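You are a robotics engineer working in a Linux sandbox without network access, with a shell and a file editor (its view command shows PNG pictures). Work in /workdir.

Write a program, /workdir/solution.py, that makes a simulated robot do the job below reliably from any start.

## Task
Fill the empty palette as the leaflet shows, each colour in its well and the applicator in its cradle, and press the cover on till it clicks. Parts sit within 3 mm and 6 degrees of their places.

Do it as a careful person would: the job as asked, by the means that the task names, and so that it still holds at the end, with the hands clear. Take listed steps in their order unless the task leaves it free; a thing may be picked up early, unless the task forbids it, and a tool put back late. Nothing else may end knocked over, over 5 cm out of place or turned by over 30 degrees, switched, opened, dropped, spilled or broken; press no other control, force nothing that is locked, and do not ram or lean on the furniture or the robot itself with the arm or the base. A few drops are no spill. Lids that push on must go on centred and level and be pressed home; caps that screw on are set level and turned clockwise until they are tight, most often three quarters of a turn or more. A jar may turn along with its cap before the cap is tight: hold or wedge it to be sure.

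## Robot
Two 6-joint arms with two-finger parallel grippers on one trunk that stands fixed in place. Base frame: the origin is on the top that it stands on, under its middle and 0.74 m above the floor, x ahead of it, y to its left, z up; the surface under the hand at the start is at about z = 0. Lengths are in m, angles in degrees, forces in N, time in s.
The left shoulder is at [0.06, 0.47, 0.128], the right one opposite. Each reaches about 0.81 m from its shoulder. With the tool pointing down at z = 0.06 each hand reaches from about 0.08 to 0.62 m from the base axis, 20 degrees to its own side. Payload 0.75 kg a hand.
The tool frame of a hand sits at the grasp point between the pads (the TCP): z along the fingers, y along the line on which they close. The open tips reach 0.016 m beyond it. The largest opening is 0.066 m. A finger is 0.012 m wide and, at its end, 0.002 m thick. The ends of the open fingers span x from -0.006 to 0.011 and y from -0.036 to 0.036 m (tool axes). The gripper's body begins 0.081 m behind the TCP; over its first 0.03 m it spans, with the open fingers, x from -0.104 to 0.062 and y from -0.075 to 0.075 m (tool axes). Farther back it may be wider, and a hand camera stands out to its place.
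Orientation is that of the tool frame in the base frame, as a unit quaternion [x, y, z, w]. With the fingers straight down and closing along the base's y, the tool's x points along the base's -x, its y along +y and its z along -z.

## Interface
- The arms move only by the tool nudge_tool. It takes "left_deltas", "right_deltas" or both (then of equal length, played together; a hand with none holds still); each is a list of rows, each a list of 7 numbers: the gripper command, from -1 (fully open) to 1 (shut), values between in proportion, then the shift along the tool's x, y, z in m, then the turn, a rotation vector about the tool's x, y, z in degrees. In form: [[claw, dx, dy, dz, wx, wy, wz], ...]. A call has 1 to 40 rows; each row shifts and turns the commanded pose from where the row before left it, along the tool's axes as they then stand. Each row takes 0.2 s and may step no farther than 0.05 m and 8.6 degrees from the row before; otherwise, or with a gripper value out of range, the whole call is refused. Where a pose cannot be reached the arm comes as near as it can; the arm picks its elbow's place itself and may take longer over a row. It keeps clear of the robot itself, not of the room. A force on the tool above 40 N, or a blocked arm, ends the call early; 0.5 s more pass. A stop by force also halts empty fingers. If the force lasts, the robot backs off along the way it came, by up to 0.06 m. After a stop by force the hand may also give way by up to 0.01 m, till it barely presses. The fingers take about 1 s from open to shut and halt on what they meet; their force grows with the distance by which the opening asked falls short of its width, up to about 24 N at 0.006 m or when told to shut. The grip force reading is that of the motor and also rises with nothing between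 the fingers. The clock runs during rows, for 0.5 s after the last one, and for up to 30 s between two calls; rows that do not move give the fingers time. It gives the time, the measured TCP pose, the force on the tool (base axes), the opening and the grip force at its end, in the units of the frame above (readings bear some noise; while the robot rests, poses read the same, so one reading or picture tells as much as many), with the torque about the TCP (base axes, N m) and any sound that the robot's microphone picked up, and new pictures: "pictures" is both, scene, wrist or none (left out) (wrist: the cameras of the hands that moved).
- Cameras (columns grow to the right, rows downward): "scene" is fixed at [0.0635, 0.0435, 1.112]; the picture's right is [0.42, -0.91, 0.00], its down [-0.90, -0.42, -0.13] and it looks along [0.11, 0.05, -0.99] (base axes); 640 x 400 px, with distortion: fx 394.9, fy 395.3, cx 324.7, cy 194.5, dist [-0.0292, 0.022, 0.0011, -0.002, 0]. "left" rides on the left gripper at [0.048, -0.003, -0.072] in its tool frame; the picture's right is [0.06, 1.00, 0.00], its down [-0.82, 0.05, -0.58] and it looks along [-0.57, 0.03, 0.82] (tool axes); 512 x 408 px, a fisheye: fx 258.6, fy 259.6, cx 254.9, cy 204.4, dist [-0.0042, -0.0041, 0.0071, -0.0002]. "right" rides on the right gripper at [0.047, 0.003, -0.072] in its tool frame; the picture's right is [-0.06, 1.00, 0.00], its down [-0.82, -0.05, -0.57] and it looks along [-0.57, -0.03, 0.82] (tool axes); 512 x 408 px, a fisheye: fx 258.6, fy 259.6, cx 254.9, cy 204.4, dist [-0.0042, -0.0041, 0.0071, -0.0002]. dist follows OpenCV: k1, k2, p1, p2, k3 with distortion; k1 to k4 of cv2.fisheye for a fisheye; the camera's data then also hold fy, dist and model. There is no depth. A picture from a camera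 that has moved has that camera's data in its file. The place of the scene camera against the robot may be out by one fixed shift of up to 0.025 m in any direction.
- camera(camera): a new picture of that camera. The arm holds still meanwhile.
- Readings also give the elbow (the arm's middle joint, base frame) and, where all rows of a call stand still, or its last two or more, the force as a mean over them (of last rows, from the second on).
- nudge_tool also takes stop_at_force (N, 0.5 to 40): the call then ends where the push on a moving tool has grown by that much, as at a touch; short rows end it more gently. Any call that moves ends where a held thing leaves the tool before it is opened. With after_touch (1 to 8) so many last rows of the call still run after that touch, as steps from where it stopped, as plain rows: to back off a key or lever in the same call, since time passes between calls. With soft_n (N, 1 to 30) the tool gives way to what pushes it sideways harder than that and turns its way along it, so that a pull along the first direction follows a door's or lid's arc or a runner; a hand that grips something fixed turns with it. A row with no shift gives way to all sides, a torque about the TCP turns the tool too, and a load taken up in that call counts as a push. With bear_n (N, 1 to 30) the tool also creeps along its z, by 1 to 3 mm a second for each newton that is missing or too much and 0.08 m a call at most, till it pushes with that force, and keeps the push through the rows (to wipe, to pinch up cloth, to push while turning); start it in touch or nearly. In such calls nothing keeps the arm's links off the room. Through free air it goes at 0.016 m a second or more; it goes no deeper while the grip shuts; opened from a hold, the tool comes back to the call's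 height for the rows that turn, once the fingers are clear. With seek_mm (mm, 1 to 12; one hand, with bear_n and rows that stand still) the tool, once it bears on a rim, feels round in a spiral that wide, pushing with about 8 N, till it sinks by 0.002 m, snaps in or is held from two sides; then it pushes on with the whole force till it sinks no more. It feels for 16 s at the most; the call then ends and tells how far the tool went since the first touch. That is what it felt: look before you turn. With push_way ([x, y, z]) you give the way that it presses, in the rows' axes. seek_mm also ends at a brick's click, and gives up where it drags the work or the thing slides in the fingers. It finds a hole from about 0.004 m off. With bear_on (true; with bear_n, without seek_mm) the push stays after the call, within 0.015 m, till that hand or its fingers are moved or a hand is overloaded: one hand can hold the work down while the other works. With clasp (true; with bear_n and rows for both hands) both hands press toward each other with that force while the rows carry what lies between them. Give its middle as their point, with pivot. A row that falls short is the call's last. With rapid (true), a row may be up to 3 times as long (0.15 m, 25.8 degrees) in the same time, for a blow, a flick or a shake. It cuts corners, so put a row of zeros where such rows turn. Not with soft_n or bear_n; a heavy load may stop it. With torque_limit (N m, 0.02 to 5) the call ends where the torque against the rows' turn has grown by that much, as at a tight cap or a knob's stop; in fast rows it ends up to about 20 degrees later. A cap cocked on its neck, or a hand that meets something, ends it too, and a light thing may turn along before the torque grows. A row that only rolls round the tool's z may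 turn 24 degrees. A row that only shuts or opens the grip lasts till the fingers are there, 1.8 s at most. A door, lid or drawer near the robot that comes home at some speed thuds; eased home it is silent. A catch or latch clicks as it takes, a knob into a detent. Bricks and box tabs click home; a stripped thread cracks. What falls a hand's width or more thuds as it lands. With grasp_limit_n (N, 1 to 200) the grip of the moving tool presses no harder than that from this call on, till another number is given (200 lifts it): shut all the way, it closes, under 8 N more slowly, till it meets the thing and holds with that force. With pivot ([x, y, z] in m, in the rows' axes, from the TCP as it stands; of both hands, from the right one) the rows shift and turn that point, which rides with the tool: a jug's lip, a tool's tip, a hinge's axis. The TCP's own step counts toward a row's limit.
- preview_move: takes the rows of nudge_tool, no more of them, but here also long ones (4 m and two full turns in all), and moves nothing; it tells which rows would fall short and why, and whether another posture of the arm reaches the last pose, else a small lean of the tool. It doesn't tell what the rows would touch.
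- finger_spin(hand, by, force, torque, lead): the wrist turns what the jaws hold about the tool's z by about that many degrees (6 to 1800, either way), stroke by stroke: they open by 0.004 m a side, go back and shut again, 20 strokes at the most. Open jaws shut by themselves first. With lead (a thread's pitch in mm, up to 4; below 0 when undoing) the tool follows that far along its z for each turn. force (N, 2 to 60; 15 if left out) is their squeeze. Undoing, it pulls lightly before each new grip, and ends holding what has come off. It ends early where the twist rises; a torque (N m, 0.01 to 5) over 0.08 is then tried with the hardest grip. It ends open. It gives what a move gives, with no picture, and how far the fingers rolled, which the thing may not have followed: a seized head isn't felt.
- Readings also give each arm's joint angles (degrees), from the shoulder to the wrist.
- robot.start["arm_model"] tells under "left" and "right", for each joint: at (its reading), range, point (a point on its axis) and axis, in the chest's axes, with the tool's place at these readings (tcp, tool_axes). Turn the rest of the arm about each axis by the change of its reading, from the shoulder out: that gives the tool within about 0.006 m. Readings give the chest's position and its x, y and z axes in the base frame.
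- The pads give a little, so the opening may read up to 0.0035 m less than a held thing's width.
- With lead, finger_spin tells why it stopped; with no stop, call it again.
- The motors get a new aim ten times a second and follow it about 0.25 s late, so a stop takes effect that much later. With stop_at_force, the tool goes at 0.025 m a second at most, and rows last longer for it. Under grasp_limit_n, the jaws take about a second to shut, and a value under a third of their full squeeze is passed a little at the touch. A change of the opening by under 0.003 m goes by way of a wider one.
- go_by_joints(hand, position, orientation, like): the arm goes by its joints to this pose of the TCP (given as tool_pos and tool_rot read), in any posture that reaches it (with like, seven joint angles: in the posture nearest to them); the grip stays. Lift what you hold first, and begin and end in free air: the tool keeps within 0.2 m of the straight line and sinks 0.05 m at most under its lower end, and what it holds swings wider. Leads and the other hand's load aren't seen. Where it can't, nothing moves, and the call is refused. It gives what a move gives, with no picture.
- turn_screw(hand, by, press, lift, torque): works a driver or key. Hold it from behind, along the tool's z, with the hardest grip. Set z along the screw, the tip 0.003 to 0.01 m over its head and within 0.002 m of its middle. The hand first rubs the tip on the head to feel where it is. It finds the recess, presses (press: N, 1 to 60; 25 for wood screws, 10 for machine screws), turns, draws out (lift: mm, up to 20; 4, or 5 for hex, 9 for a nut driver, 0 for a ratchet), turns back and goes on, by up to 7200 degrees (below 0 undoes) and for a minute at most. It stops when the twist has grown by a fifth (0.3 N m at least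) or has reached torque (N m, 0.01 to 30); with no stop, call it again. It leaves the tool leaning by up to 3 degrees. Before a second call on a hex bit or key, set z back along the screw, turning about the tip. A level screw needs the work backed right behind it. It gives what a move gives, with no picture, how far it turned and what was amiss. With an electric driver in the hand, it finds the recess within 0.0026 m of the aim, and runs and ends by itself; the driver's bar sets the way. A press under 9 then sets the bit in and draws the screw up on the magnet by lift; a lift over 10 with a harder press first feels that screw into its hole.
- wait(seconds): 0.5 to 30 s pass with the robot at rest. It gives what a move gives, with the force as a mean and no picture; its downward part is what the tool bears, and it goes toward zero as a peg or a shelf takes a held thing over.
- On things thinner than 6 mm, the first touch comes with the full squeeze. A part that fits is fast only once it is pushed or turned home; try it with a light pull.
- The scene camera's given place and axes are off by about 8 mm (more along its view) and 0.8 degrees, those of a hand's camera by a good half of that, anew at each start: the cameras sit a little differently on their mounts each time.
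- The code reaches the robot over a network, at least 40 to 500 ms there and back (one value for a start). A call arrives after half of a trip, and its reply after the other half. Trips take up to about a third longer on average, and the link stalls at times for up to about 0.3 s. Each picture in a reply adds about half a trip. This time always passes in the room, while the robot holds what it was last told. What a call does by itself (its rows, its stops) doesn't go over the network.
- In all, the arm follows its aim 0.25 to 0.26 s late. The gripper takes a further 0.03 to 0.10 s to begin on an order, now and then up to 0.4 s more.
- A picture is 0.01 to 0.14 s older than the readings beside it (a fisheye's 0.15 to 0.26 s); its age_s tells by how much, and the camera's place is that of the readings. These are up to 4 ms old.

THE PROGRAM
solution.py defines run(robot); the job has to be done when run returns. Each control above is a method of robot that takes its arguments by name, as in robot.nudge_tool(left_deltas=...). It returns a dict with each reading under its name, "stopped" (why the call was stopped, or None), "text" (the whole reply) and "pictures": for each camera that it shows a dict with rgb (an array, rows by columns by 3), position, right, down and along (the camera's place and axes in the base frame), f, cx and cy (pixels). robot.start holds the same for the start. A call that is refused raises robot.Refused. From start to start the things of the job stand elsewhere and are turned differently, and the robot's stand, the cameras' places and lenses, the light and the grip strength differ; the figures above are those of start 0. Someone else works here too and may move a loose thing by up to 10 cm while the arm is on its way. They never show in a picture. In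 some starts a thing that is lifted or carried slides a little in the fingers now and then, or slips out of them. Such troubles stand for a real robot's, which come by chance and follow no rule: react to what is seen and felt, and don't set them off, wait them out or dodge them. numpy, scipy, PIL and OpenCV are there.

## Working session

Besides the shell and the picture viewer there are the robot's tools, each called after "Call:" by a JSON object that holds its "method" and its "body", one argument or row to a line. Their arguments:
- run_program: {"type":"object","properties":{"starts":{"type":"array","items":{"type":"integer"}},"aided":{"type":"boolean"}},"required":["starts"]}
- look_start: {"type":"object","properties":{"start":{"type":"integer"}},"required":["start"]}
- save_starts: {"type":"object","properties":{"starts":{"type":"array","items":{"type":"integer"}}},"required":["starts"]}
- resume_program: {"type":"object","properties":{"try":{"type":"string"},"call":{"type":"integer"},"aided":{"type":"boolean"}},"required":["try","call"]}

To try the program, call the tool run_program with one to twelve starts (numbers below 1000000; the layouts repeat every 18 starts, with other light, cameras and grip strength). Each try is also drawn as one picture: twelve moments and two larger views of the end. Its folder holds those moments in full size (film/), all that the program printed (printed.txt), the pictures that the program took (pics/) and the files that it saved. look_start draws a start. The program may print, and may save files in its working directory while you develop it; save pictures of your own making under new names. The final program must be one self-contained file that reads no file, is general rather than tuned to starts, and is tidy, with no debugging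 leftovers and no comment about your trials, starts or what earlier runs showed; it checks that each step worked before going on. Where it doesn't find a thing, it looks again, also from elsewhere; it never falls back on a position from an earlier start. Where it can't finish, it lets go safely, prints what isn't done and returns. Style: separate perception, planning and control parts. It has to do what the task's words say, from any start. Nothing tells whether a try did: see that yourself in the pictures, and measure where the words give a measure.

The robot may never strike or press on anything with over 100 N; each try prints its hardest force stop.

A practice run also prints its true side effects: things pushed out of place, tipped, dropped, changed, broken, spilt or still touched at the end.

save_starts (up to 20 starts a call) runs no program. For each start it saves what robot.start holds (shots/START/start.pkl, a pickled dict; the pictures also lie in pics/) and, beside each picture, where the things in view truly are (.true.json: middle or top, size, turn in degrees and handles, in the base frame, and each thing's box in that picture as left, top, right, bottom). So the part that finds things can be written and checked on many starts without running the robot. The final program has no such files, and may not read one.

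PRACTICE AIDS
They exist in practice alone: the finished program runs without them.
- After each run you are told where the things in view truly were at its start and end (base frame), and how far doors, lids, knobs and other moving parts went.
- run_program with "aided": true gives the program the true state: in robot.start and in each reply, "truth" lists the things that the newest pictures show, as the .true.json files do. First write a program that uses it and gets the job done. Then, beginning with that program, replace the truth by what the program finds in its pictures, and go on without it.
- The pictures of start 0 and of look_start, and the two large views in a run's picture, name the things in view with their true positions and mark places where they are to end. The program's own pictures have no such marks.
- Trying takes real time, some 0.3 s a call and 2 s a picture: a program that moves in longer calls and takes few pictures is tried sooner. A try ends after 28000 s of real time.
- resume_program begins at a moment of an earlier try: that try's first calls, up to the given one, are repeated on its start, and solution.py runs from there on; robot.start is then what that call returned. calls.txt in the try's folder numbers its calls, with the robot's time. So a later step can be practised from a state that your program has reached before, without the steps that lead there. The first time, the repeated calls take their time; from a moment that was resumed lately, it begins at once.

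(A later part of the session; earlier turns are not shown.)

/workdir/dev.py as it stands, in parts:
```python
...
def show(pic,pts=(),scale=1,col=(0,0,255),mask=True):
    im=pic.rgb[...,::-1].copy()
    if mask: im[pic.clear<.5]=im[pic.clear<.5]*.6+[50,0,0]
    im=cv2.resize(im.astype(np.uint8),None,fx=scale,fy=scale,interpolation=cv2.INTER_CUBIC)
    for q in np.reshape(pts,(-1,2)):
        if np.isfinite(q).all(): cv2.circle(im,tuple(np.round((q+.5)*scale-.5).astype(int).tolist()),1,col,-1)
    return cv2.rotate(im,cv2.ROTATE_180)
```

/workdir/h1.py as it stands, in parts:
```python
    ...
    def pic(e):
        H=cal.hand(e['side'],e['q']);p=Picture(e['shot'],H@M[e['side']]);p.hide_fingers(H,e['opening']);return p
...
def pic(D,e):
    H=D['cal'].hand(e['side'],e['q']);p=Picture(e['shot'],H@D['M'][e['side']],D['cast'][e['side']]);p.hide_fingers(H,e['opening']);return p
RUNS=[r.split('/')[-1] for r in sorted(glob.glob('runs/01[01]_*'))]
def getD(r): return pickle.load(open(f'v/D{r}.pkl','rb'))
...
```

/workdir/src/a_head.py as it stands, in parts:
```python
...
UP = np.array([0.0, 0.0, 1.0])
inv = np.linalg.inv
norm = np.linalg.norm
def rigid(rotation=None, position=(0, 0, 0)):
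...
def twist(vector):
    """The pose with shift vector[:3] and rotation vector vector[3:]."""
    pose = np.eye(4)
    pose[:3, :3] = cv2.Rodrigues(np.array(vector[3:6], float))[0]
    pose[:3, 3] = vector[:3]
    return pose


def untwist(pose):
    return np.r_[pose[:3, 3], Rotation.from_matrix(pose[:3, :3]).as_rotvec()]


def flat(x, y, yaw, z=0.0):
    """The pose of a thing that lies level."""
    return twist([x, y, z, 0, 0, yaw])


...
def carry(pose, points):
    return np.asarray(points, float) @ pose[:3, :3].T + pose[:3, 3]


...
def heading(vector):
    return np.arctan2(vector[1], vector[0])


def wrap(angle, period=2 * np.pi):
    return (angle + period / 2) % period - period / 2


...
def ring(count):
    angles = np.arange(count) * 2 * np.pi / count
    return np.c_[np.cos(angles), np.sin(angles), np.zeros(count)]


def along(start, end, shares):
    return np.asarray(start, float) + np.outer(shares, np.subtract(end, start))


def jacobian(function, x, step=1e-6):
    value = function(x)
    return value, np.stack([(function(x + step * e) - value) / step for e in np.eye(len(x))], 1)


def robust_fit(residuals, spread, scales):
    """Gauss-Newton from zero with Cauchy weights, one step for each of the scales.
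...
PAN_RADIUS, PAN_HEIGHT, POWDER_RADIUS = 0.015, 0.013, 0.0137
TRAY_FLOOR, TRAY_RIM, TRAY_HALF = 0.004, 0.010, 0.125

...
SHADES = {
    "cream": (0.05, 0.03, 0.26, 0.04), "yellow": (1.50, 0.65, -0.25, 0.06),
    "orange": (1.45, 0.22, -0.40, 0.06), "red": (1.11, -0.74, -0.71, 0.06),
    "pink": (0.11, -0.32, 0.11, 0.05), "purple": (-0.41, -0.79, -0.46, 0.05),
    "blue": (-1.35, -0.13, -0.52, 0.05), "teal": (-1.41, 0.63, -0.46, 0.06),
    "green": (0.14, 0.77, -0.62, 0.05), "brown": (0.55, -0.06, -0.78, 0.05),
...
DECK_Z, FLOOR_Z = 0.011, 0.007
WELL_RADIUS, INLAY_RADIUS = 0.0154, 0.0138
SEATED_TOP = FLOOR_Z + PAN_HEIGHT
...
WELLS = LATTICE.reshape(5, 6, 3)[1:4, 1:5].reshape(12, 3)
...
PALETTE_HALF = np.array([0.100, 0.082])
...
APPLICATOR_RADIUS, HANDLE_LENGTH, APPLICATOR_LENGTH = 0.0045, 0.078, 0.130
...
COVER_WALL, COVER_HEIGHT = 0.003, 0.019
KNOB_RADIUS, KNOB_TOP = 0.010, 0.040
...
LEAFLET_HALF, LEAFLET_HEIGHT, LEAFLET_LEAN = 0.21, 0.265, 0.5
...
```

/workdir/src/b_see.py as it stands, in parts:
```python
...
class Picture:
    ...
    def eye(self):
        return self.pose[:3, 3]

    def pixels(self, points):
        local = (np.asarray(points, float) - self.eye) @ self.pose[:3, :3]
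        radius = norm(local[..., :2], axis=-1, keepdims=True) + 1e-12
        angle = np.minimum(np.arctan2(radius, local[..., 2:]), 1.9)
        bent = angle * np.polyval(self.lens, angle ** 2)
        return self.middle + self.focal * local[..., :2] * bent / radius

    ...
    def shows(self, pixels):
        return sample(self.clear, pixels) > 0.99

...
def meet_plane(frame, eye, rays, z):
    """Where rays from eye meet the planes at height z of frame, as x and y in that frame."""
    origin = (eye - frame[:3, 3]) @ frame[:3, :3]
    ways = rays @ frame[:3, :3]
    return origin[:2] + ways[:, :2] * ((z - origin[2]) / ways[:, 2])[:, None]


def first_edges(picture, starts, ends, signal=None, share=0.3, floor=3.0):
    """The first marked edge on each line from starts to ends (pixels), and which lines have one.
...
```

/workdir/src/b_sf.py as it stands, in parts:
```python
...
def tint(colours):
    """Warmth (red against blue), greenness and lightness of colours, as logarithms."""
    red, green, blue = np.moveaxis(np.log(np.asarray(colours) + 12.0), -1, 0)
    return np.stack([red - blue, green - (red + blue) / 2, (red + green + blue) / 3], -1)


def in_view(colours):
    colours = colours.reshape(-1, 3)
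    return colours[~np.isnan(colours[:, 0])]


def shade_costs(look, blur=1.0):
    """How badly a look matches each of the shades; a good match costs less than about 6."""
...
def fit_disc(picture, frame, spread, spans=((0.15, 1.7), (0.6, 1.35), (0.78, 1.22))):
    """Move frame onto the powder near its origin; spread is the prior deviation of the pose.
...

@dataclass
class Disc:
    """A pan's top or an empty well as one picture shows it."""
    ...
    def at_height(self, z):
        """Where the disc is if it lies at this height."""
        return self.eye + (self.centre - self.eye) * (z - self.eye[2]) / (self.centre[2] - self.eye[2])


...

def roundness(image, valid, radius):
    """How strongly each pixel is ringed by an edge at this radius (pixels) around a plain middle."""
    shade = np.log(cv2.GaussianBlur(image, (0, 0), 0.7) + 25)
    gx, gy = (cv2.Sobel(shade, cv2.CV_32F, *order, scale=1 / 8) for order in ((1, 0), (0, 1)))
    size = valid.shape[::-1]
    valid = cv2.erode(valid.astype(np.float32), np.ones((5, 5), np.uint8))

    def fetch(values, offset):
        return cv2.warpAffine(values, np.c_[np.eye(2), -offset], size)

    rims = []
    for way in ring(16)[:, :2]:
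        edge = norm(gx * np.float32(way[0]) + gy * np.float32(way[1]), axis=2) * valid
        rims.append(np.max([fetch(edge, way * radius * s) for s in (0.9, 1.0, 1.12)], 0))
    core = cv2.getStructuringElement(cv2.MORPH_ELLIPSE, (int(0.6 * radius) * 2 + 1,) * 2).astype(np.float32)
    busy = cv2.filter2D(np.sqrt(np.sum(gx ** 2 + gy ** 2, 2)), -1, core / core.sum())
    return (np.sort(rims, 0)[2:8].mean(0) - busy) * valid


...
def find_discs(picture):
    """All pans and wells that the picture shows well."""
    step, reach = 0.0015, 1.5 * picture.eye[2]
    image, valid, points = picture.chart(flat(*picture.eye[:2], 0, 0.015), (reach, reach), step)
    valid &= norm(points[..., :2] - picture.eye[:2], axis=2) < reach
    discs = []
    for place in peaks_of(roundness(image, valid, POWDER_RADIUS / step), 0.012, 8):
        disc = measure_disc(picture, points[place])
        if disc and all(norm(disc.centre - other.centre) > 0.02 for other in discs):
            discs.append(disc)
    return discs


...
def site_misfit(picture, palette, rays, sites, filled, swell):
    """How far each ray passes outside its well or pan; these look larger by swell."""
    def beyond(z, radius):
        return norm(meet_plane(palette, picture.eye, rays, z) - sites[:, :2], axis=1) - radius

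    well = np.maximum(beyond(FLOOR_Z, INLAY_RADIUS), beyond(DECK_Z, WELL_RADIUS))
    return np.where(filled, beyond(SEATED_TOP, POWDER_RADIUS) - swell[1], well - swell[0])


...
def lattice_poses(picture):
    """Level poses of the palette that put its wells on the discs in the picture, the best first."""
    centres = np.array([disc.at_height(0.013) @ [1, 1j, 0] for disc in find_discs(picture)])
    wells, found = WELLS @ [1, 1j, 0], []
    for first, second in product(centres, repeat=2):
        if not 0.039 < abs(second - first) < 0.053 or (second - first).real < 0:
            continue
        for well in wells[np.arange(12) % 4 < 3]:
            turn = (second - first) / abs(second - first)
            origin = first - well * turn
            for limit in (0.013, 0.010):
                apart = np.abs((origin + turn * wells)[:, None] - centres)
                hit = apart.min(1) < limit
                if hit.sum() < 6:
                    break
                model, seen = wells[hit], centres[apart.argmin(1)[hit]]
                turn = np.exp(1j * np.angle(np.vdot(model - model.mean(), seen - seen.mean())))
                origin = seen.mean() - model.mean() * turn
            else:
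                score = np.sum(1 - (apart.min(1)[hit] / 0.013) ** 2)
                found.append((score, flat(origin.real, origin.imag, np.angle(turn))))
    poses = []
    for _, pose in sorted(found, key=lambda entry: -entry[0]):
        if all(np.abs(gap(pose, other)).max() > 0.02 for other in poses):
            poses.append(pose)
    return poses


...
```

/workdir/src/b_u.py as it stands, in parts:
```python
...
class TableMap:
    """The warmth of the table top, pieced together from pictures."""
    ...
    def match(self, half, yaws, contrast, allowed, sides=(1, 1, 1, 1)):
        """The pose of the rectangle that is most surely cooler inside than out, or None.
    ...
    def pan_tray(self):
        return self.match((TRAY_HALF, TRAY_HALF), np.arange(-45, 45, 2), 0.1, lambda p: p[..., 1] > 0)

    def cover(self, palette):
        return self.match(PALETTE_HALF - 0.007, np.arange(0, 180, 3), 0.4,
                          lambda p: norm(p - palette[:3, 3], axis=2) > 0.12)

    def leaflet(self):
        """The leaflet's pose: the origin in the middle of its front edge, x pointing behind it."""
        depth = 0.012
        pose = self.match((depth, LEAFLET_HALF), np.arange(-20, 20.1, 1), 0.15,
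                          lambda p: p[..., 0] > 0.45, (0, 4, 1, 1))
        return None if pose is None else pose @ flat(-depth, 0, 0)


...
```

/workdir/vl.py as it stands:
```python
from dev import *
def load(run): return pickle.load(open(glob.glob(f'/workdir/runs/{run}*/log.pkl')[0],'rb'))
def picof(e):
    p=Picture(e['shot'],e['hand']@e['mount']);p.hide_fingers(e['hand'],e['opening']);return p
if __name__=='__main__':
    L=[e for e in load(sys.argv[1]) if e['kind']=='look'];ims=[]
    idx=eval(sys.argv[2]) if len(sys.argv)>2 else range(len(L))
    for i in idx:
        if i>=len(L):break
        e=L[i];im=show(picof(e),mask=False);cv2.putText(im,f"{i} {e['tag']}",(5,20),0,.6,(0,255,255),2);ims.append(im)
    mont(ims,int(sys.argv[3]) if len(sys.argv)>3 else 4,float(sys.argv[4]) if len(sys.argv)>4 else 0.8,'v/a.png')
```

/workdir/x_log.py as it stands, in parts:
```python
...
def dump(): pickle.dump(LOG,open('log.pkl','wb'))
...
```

View /workdir/v/a.png

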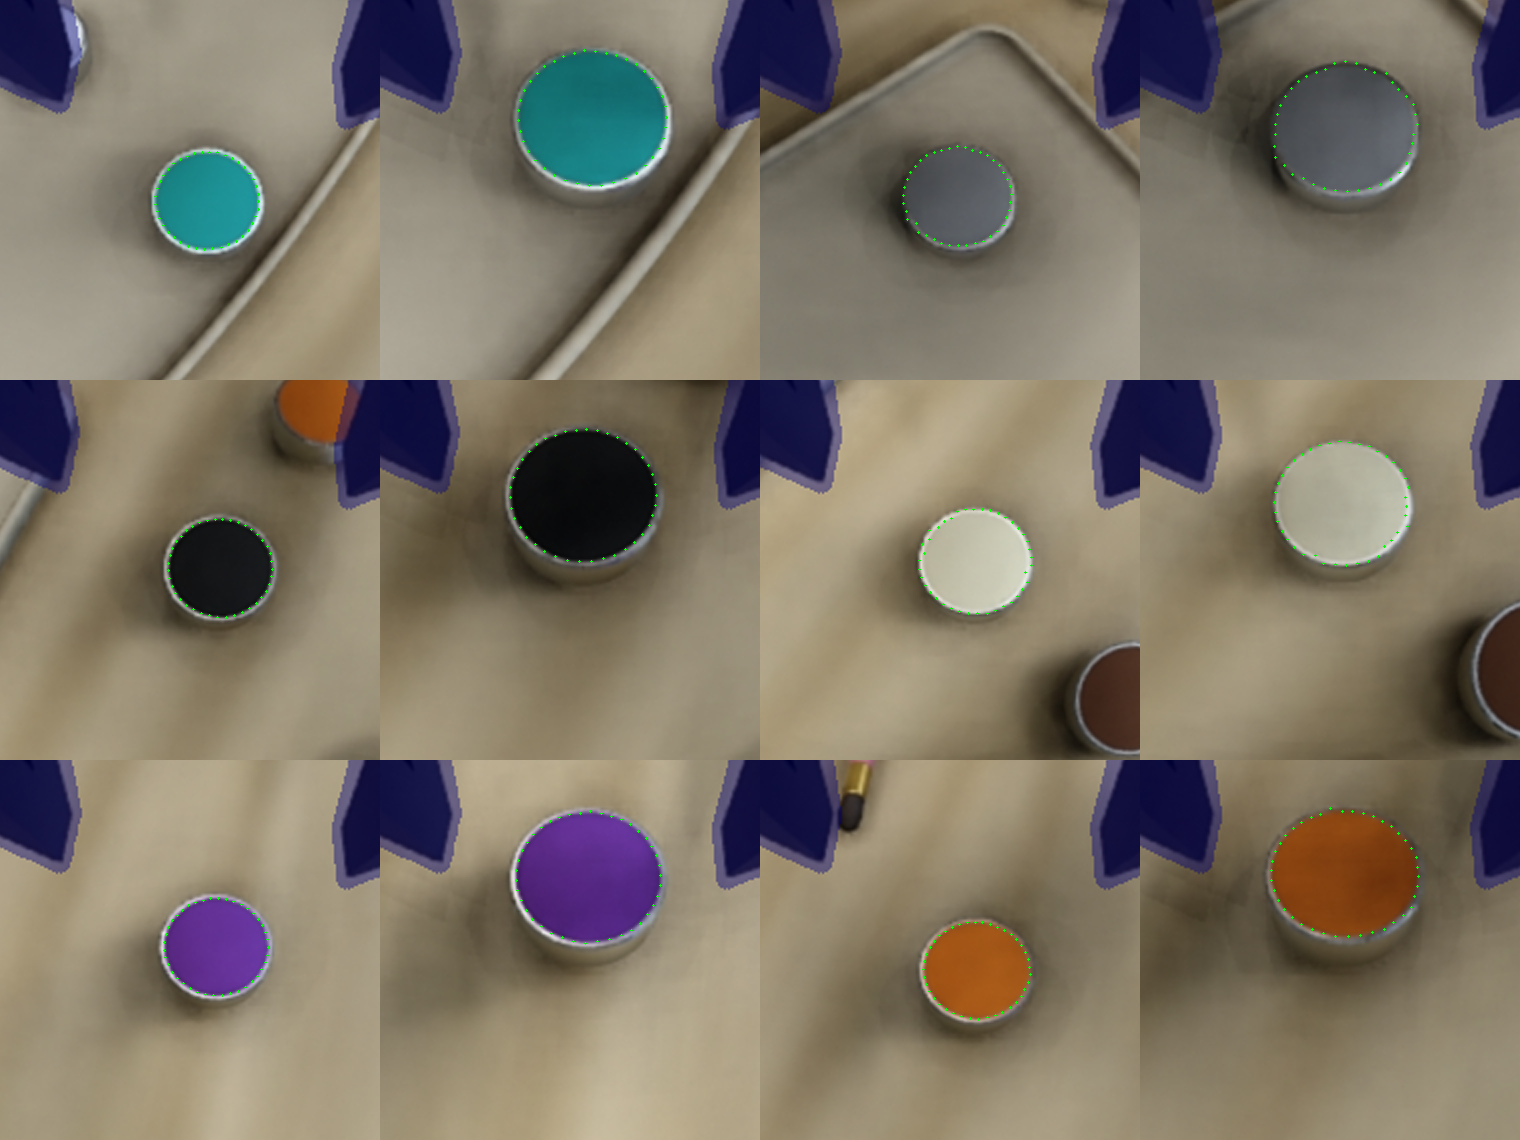

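```bash
cd /workdir; python - <<'E'
s=open('src/b_sf.py').read()
a=s.index('@dataclass\nclass Disc');b=s.index('def roundness')
s=s[:a]+'''@dataclass(eq=False)
class Disc:
    """A pan's top or an empty well as one picture shows it."""
    centre: np.ndarray
    eye: np.ndarray
    look: np.ndarray
    support: float
    distinct: bool
    clipped: bool

    @property
    def dark(self):
        return self.look[2] < -0.6 and norm(self.look[:2]) < 0.3


def measure_disc(picture, centre):
    """The level disc of a pan's size near centre, or None."""
    frame, support = fit_disc(picture, rigid(None, centre), [0.01, 0.01, 0.002, 1e-4, 1e-4, 1e-4])
    centre = frame[:3, 3]
    inside = in_view(picture.colours(centre + np.vstack([ring(12) * r for r in (0.003, 0.006, 0.009)])))
    around = in_view(picture.colours(centre + ring(32) * 0.034 - PAN_HEIGHT * UP))
    rims = picture.colours(centre + ring(24)[:, None] * np.linspace(0.7, 1.4, 9)[:, None] * POWDER_RADIUS)
    rims = rims[~np.isnan(rims).any((1, 2))] + 25
    if support < 0.45 or len(inside) < 24 or len(around) < 8 or len(rims) < 12:
        return None
    colour = np.median(inside, 0)
    sheen = np.percentile(norm(np.log((inside + 25) / (colour + 25)), axis=1), 80)
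    contrast = np.percentile(norm(np.log(rims / rims[:, :1]), axis=2).max(1), 15)
    if contrast < 0.06 or sheen > 0.33:
        return None
    look = np.r_[tint(colour) - [*picture.cast, tint(np.median(around, 0))[2]], sheen]
    return Disc(centre, picture.eye.copy(), look, support, contrast > 0.08 + 1.7 * sheen, colour.max() > 247)


'''+s[b:]
s=s.replace("if disc and all(norm(disc.centre","if disc and disc.distinct and all(norm(disc.centre").replace("disc.at_height(0.013) @","at_height(disc.eye, disc.centre, 0.013) @")
open('src/b_sf.py','w').write(s)
s=open('src/a_head.py').read()
s=s.replace('''def jacobian(''','''def at_height(eye, point, z):
    """Where the line of sight from eye through point meets the height z."""
    return eye + (point - eye) * (z - eye[2]) / (point[2] - eye[2])


def rectangle(half, spacing=0.003):
    """Points along the outline of a level rectangle around the origin."""
    corners = np.array([[1, 1, 0], [-1, 1, 0], [-1, -1, 0], [1, -1, 0]]) * [*half, 0]
    return np.vstack([along(a, b, np.linspace(0, 1, int(norm(b - a) / spacing) + 1, endpoint=False))
                      for a, b in zip(corners, np.roll(corners, -1, 0))])


def beyond(pose, half, points):
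    """How far points lie outside the rectangle around pose, seen from above; below zero inside."""
    outside = np.abs(carry(inv(pose), points)[..., :2]) - half
    return norm(np.maximum(outside, 0), axis=-1) + np.minimum(outside.max(-1), 0)


def jacobian(''').replace("TRAY_FLOOR, TRAY_RIM, TRAY_HALF = 0.004, 0.010, 0.125","TRAY_FLOOR, TRAY_RIM, RIM_WIDTH = 0.004, 0.010, 0.005\nPAN_TRAY_HALF, COVER_TRAY_HALF = np.array([0.125, 0.125]), np.array([0.120, 0.125])")
s+='''
# The robot's own posts on the table (x, y, radius, height), and the walls to its sides.
POSTS = [(0.0, 0.0, 0.030, 2.0), (0.0, 0.0, 0.050, 0.04),
         *[(0.06, y, *size) for y in (0.47, -0.47) for size in ((0.070, 0.20), (0.108, 0.02))]]
WALL_Y = 0.555
'''
open('src/a_head.py','w').write(s)
s=open('src/b_sf.py').read()
s=s.replace("    def beyond(z, radius):","    def outside(z, radius):").replace("np.maximum(beyond(FLOOR_Z, INLAY_RADIUS), beyond(DECK_Z, WELL_RADIUS))","np.maximum(outside(FLOOR_Z, INLAY_RADIUS), outside(DECK_Z, WELL_RADIUS))").replace("filled, beyond(SEATED_TOP","filled, outside(SEATED_TOP")
open('src/b_sf.py','w').write(s)
s=open('src/b_u.py').read()
s=s.replace('''        return self.match((TRAY_HALF, TRAY_HALF), np.arange(-45, 45, 2), 0.1, lambda p: p[..., 1] > 0)
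''','''        return self.match(PAN_TRAY_HALF, np.arange(-45, 45, 2), 0.1, lambda p: p[..., 1] > 0)

    def cover_tray(self):
        return self.match(COVER_TRAY_HALF, np.arange(0, 180, 3), 0.2, lambda p: p[..., 1] < -0.1)
''')
open('src/b_u.py','w').write(s)
E
cat > src/b_t.py <<'E'

# ----------------------------------------------------------------------------------------------
# Perception: applicator and cover
# ----------------------------------------------------------------------------------------------

def find_handles(picture, around, reach):
    """Level poses of all that looks like the applicator's pink handle, at the height of around."""
    step = 0.0005 + reach / 400
    image, valid, points = picture.chart(rigid(None, around), (reach, reach), step)
    if not valid.any():
        return []
    pink = cv2.GaussianBlur(picture.cast[1] - tint(image)[..., 1], (0, 0), 0.7)
    patches = cv2.morphologyEx(((pink > 0.11) & valid).astype(np.uint8), cv2.MORPH_CLOSE, np.ones((3, 3)))
    count, labels, stats, _ = cv2.connectedComponentsWithStats(patches)
    poses = []
    for label in range(1, count):
        if not 3e-4 < stats[label, cv2.CC_STAT_AREA] * step ** 2 < 1.5e-3:
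            continue
        patch = labels == label
        patch &= pink > 0.5 * np.percentile(pink[patch], 70)
        middle = points[patch].mean(0)
        body = points[patch] - middle
        way, across, _ = np.linalg.svd(body, full_matrices=False)[2]
        ends = np.percentile(body @ way, [1, 99])
        whole = valid[cv2.dilate(patch.astype(np.uint8), np.ones((5, 5))) > 0].all()
        if whole and np.std(body @ across) < 0.004 and abs(np.ptp(ends) / HANDLE_LENGTH - 1) < 0.15:
            poses.append(flat(*(middle + ends.mean() * way)[:2], heading(way), around[2]))
    return poses


def slide_of_handle(picture, pose):
    """How far the applicator has slid along its length from pose, or None if its ends do not show."""
    places = np.arange(-0.065, 0.065, 0.0004)
    colours = picture.colours(carry(pose, np.outer(places, [1, 0, 0]) + APPLICATOR_RADIUS * UP))
    pink = np.convolve(picture.cast[1] - tint(colours)[:, 1] > 0.11, np.ones(7), "same") > 3
    if not pink.any() or abs(np.ptp(places[pink]) - HANDLE_LENGTH) > 0.008:
        return None
    return places[pink][[0, -1]].mean()


def fit_cover(picture, guess, spread, reaches):
    """The cover's pose near guess from the inner outline of its gold frame, or None."""
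    half = PALETTE_HALF - COVER_WALL
    outline = rectangle(half, 0.004)
    outline = outline[np.min(np.abs(outline[:, :2]) / half, 1) < 0.85]
    normals = np.sign(outline) * (np.abs(outline) > [*(half - 1e-6), 1])
    offsets = np.sum(outline * normals, 1)
    gold = 100 * tint(cv2.GaussianBlur(picture.rgb, (0, 0), 0.8))[..., 0]
    pose = guess
    for reach in reaches:
        inside = normals @ carry(inv(pose), picture.eye) < offsets
        heights = np.where(inside, 0.0, COVER_HEIGHT)
        starts, ends = (picture.pixels(carry(pose, outline + heights[:, None] * UP + way * reach * normals))
                        for way in (-1, 1))
        found, valid = first_edges(picture, starts, ends, gold, share=0.4, floor=4.0)
        if valid.sum() < 25:
            return None
        rays = picture.rays(found[valid])

        def misfit(x):
            met = meet_plane(pose @ twist(x), picture.eye, rays, heights[valid])
            return np.sum(met * normals[valid, :2], 1) - offsets[valid]

        x, error, _ = robust_fit(misfit, spread, np.geomspace(reach / 2, max(reach / 10, 0.0006), 5))
        pose = pose @ twist(x)
    fitting = normals[valid][np.abs(error) < 0.0015]
    expected = np.sum(picture.shows(starts) & picture.shows(ends))
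    return pose if len(fitting) > 0.6 * expected and np.abs(fitting[:, :2]).sum(0).min() >= 6 else None
E
cat > src/b_v.py <<'E'

# ----------------------------------------------------------------------------------------------
# Perception: what is known of the things on the table
# ----------------------------------------------------------------------------------------------

class Pan:
    """A loose pan and the sightings of it."""

    def __init__(self, top, sightings):
        self.top, self.sightings, self.misses = top, sightings, 0
        self.closeness = 0.0

    @property
    def look(self):
        weights = [(0.2 if disc.clipped else 1) * disc.support / max(norm(disc.centre - disc.eye), 0.25) ** 3
                   for disc in self.sightings]
        return np.average([disc.look for disc in self.sightings], 0, weights)

    def resembles(self, disc):
        return norm((disc.look - self.look) * [1, 2, 0.6, 0]) < 0.3 + 0.15 * norm(self.look[:2])

    def add(self, disc, top):
        closeness = norm(top - disc.eye) ** -6
        self.closeness = closeness + 0.5 * self.closeness
        self.top = self.top + (top - self.top) * closeness / self.closeness
        self.top[2] = top[2]
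        self.sightings.append(disc)
        self.misses = 0


class Table:
    """Where the things lie, as the pictures so far have shown."""

    def __init__(self, calibration):
        self.calibration = calibration
        self.trays, self.pans = [], []
        self.leaflet = self.cover = self.applicator = None
        self.contents = [None] * len(WELLS)

    @property
    def palette(self):
        return self.calibration.palette

    @property
    def filled(self):
        return np.array([shade is not None for shade in self.contents])

    def take_survey(self, pictures):
        """Take in pictures that together show the whole table."""
        chart = TableMap(pictures)
        self.trays = [(pose, half) for pose, half in
                      ((chart.pan_tray(), PAN_TRAY_HALF), (chart.cover_tray(), COVER_TRAY_HALF)) if pose is not None]
        leaflet, self.cover = chart.leaflet(), chart.cover(self.palette)
        self.leaflet = self.leaflet if leaflet is None else leaflet
        if self.cover is not None:
            self.cover[2, 3] = self.floor(self.cover[:3, 3])
        self.applicator = None
        for picture in pictures:
            self.take_pans(picture)
        sightings = [(norm(pose[:3, 3] - picture.eye), pose) for picture in pictures
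                     for pose in self.applicators(picture, picture.eye, 1.3 * picture.eye[2])]
        if sightings:
            self.applicator = min(sightings, key=lambda sighting: sighting[0])[1]

    def floor(self, point):
        """The height of what a thing at this point rests on."""
        if beyond(self.palette, PALETTE_HALF, point) < 0:
            return DECK_Z
        return TRAY_FLOOR if any(beyond(pose, half, point) < 0 for pose, half in self.trays) else 0.0

    def pan_top(self, disc):
        """The middle of the top of the pan that this disc shows."""
        seated = at_height(disc.eye, disc.centre, SEATED_TOP)
        if norm(carry(self.palette, WELLS + SEATED_TOP * UP) - seated, axis=1).min() < 0.002:
            return seated
        return at_height(disc.eye, disc.centre, self.floor(disc.centre) + PAN_HEIGHT)

    def in_sight(self, eye, point):
        """Whether nothing tall stands at point or between it and eye."""
        return point[0] > -0.05 and self.room(along(point, eye, np.linspace(0, 0.7, 30)), cover=False) > 0.003

    def may_be_pan(self, disc, discs):
        if disc.dark and any(other.dark and 0 < norm(other.centre - disc.centre) < 0.068 for other in discs):
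            return False
        apart = norm(carry(self.palette, WELLS)[:, :2] - at_height(disc.eye, disc.centre, 0.015)[:2], axis=1)
        if apart.min() < 0.012 and (self.filled[apart.argmin()] or disc.dark and apart.min() < 0.008):
            return False
        return self.in_sight(disc.eye, disc.centre) and shade_costs(disc.look).min() < 11

    def take_pans(self, picture):
        """Bring the list of loose pans up to date with a picture."""
        discs = find_discs(picture)
        discs = [disc for disc in discs if self.may_be_pan(disc, discs)]
        for pan in list(self.pans):
            away = norm(pan.top - picture.eye)
            near = [disc for disc in discs
                    if norm(self.pan_top(disc) - pan.top) < 0.022 and pan.resembles(disc)]
            in_plain_view = (away < 1.5 * picture.eye[2] and self.in_sight(picture.eye, pan.top)
                             and picture.shows(picture.pixels(pan.top + 0.02 * ring(8))).all())
            disc = near[0] if near else measure_disc(picture, pan.top) if in_plain_view else None
            if near or disc and disc.support > 0.5 and pan.resembles(disc) and norm(disc.centre - pan.top) < 0.012:
                pan.add(disc, self.pan_top(disc))
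                discs = [other for other in discs if other not in near]
            elif in_plain_view:
                pan.misses += 2 if away < 0.2 else 1
                if pan.misses >= 2:
                    self.pans.remove(pan)
        for disc in discs:
            self.pans.append(Pan(self.pan_top(disc), []))
            self.pans[-1].add(disc, self.pan_top(disc))

    def pan_of(self, shade):
        """The loose pan of this shade, or None; each shade is given to one pan at the most."""
        if not self.pans:
            return None
        wanted = [name not in self.contents for name in SHADES]
        costs = np.array([shade_costs(pan.look) + 2 / len(pan.sightings) for pan in self.pans])
        costs = np.where(wanted, np.minimum(costs, 10), 10)
        for pan, index in zip(*linear_sum_assignment(costs)):
            if list(SHADES)[index] == shade and costs[pan, index] < 10:
                return self.pans[pan]
        return None

    def applicators(self, picture, around, reach):
        """Poses of what the picture shows like the applicator, resting on whatever is there."""
        poses = find_handles(picture, [*around[:2], self.floor(around) + APPLICATOR_RADIUS], reach)
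        for pose in poses:
            pose[:3, 3] = at_height(picture.eye, pose[:3, 3], self.floor(pose[:3, 3]) + APPLICATOR_RADIUS)
        return [pose for pose in poses if self.in_sight(picture.eye, pose[:3, 3])]

    def room(self, points, cover=True):
        """The least distance from these points to the tall things: leaflet, posts, walls and cover."""
        points = np.asarray(points)
        rooms = [WALL_Y - np.abs(points[:, 1])]
        for x, y, radius, height in POSTS:
            rooms.append(np.maximum(norm(points[:, :2] - (x, y), axis=1) - radius, points[:, 2] - height))
        if self.leaflet is not None:
            x, y, z = carry(inv(self.leaflet), points).T
            rooms.append(np.max([(LEAFLET_LEAN * z - x) / np.hypot(1, LEAFLET_LEAN),
                                 np.abs(y) - LEAFLET_HALF, z - LEAFLET_HEIGHT], 0))
        if cover and self.cover is not None:
            above = points[:, 2] - self.cover[2, 3]
            rooms.append(np.maximum(beyond(self.cover, PALETTE_HALF, points), above - COVER_HEIGHT))
            rooms.append(np.maximum(beyond(self.cover, (0, 0), points) - KNOB_RADIUS, above - KNOB_TOP))
        return np.min(rooms)

    def low_edges(self, but=None):
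        """Points along the upper edges of the low things, leaving out one pan or the applicator."""
        edges = [pan.top + PAN_RADIUS * ring(24) for pan in self.pans if pan is not but]
        edges += [carry(self.palette, well + SEATED_TOP * UP + PAN_RADIUS * ring(24)) for well in WELLS[self.filled]]
        edges += [carry(pose, rectangle(half - inset) + TRAY_RIM * UP)
                  for pose, half in self.trays for inset in (0, RIM_WIDTH)]
        edges.append(carry(self.palette, rectangle(PALETTE_HALF) + DECK_Z * UP))
        if self.applicator is not None and self.applicator is not but:
            edges.append(carry(self.applicator, rectangle((APPLICATOR_LENGTH / 2, APPLICATOR_RADIUS))
                               + APPLICATOR_RADIUS * UP))
        if self.cover is not None:
            edges.append(carry(self.cover, rectangle(PALETTE_HALF) + COVER_HEIGHT * UP))
        return np.vstack(edges)
E
cat > h12.py <<'E'
from h1 import *
for r in RUNS:
    D=getD(r);T=D['T'];t0=time.time();tb=Table(D['cal']);tb.take_survey([pic(D,e) for e in D['V'] if e['tag']!='leaflet']);o=f'{r} {time.time()-t0:.1f}s n={len(tb.pans)} ';errs=[];cs=[];used=[]
    for k,s in enumerate(SHADES):
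        p=tb.pan_of(s);t=T.get(s+' eyeshadow pan')
        if p is None: o+=f' MISSING {s}';continue
        used.append(p);cs.append(shade_costs(p.look)[k])
        if t is None: continue
        e=p.top-carry(D['off'],[*t['centre'][:2],t['foot_top_z'][1]]);errs.append(norm(e[:2]))
        if norm(e[:2])>.015 or abs(e[2])>.001:o+=f' WRONG {s} {e*1e3}'
    t=T['double-ended applicator'];g=None if tb.applicator is None else untwist(inv(D['off']@flat(*t['centre'][:2],np.radians(t['yaw']),t['centre'][2]))@tb.applicator)
    ct=T.get('palette cover tray');c=None if ct is None else untwist(inv(D['off']@flat(*ct['centre'][:2],np.radians(ct['yaw'])))@tb.trays[1][0])
    print(o,f'err {max(errs)*1e3:.1f} cost {max(cs):.1f} minseen',min(len(p.sightings) for p in used),'app',None if g is None else np.r_[g[:3]*1e3,wrap(np.degrees(g[5]),180)].round(1),'ct',len(tb.trays),None if c is None else np.r_[c[:2]*1e3,wrap(np.degrees(c[5]),180)].round(),[(p.top[:2].round(2).tolist(),len(p.sightings),list(SHADES)[shade_costs(p.look).argmin()],float(shade_costs(p.look).min().round(1))) for p in tb.pans if p not in used])
    D['table']=tb;pickle.dump(D,open(f'v/D{r}.pkl','wb'))
E
python h1.py | cut -c1-40 | tr '\n' ' '; python h12.py
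```

```text
010_start100 F++.+++ ...F+++++  [-3.6757 010_start101 F++++++ F+.++++++  [-7.4726 010_start102 F++.+++ ...F+++++  [ 1.2061 011_start103 F++++++ ...F.++++  [3.6925  011_start104 F++++++ ...F+++++  [-0.9988 011_start105 F++++++ F+.++++++  [-0.7618 011_start106 F.+++++ ...F+++++  [ 1.8917 011_start107 F++++++ ...F.++++  [-0.0781 011_start108 F.+++++ F+.++++++  [-4.5727 011_start109 F++.+++ F+.++++++  [-2.222  011_start110 F++++++ ...F+++++  [-0.4708 011_start111 F++.+++ ...F+++++  [0.3041  011_start112 F.++.++ F..+.++++  [ 0.5468 011_start113 ..F++++ ......F++  [-0.2166 011_start114 F++++++ ...F+++++  [ 1.3657 010_start100 11.2s n=16  err 1.8 cost 1.7 minseen 4 app [-0.4  0.3 -0.5  0.4] ct 2 [-1.  1. -1.] [([0.38, -0.35], 3, 'orange', 7.8), ([0.41, -0.1], 1, 'cream', 2.3)]
010_start101 10.5s n=15  err 2.2 cost 1.8 minseen 4 app [ 0.6  0.5 -0.5  0.2] ct 2 [2. 2. 0.] [([0.36, -0.38], 3, 'orange', 9.9)]
010_start102 10.6s n=17  err 2.9 cost 1.3 minseen 4 app [-0.9  2.6 -0.5 -1. ] ct 2 [-1.  1. -1.] [([0.37, -0.36], 2, 'orange', 9.6), ([0.36, -0.09], 2, 'black', 7.0), ([0.44, -0.05], 1, 'grey', 8.4)]
011_start103 10.5s n=15  err 2.2 cost 2.4 minseen 4 app [ 2.9  1.2 -0.5  0.3] ct 2 [ 2.  2. -0.] [([0.35, -0.38], 3, 'orange', 10.4)]
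011_start104 10.2s n=16  err 3.4 cost 1.4 minseen 3 app [-2.5 -0.  -0.5 -0.4] ct 2 [ 2. -0. -0.] [([0.36, -0.38], 1, 'orange', 9.8), ([0.24, 0.08], 1, 'cream', 8.9)]
011_start105 10.4s n=15  err 2.0 cost 1.8 minseen 3 app [-0.8  0.5 -0.5  0. ] ct 2 [1. 0. 1.] [([0.42, -0.17], 1, 'grey', 10.0)]
011_start106 10.6s n=15  err 1.5 cost 2.5 minseen 4 app [-0.2 -0.4 -0.5  0.6] ct 2 [0. 2. 1.] [([0.37, -0.34], 1, 'orange', 10.8)]
011_start107 10.1s n=16  err 2.1 cost 3.2 minseen 3 app [ 1.1  0.1 -0.5 -0.3] ct 2 [0. 1. 0.] [([0.33, -0.14], 2, 'brown', 8.6), ([0.37, -0.38], 2, 'orange', 10.2)]
011_start108 10.5s n=16  err 2.2 cost 1.0 minseen 3 app [-0.4  0.3 -0.5 -0.1] ct 2 [ 0.  2. -1.] [([0.37, -0.34], 2, 'orange', 10.4), ([0.31, 0.05], 5, 'black', 3.8)]
011_start109 10.3s n=16  err 1.9 cost 0.9 minseen 3 app [-1.7 -0.1 -0.5  0.5] ct 2 [1. 2. 1.] [([0.39, -0.38], 3, 'orange', 9.4), ([0.39, -0.12], 3, 'black', 7.0)]
011_start110 10.0s n=17  err 1.9 cost 1.6 minseen 4 app [ 0.5  0.4 -0.5  0.2] ct 2 [1. 2. 1.] [([0.38, -0.37], 3, 'orange', 6.8), ([0.37, -0.1], 1, 'grey', 7.4), ([0.43, -0.1], 4, 'black', 6.5)]
011_start111 10.4s n=16  err 1.7 cost 3.7 minseen 4 app [ 2.2  0.3 -0.5  0.1] ct 2 [ 1.  1. -1.] [([0.35, -0.37], 1, 'orange', 10.0), ([0.38, -0.14], 1, 'cream', 3.4)]
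011_start112 12.7s n=16  err 1.9 cost 2.7 minseen 3 app [-0.3 -1.8 -0.5 -0.2] ct 2 [-1. -0. -0.] [([0.39, -0.28], 1, 'orange', 10.9), ([0.44, -0.15], 1, 'grey', 8.1)]
011_start113 12.9s n=14  err 7.5 cost 1.2 minseen 3 app [ 0.1 -1.6 -0.5 -1.3] ct 2 [ 0. -0. -1.] []
011_start114 13.8s n=16  err 2.0 cost 0.8 minseen 2 app [ 0.7 -0.8 -0.5 -0. ] ct 2 [-0.  1.  1.] [([0.36, -0.39], 2, 'orange', 9.7), ([0.31, -0.0], 5, 'black', 4.5)]
```

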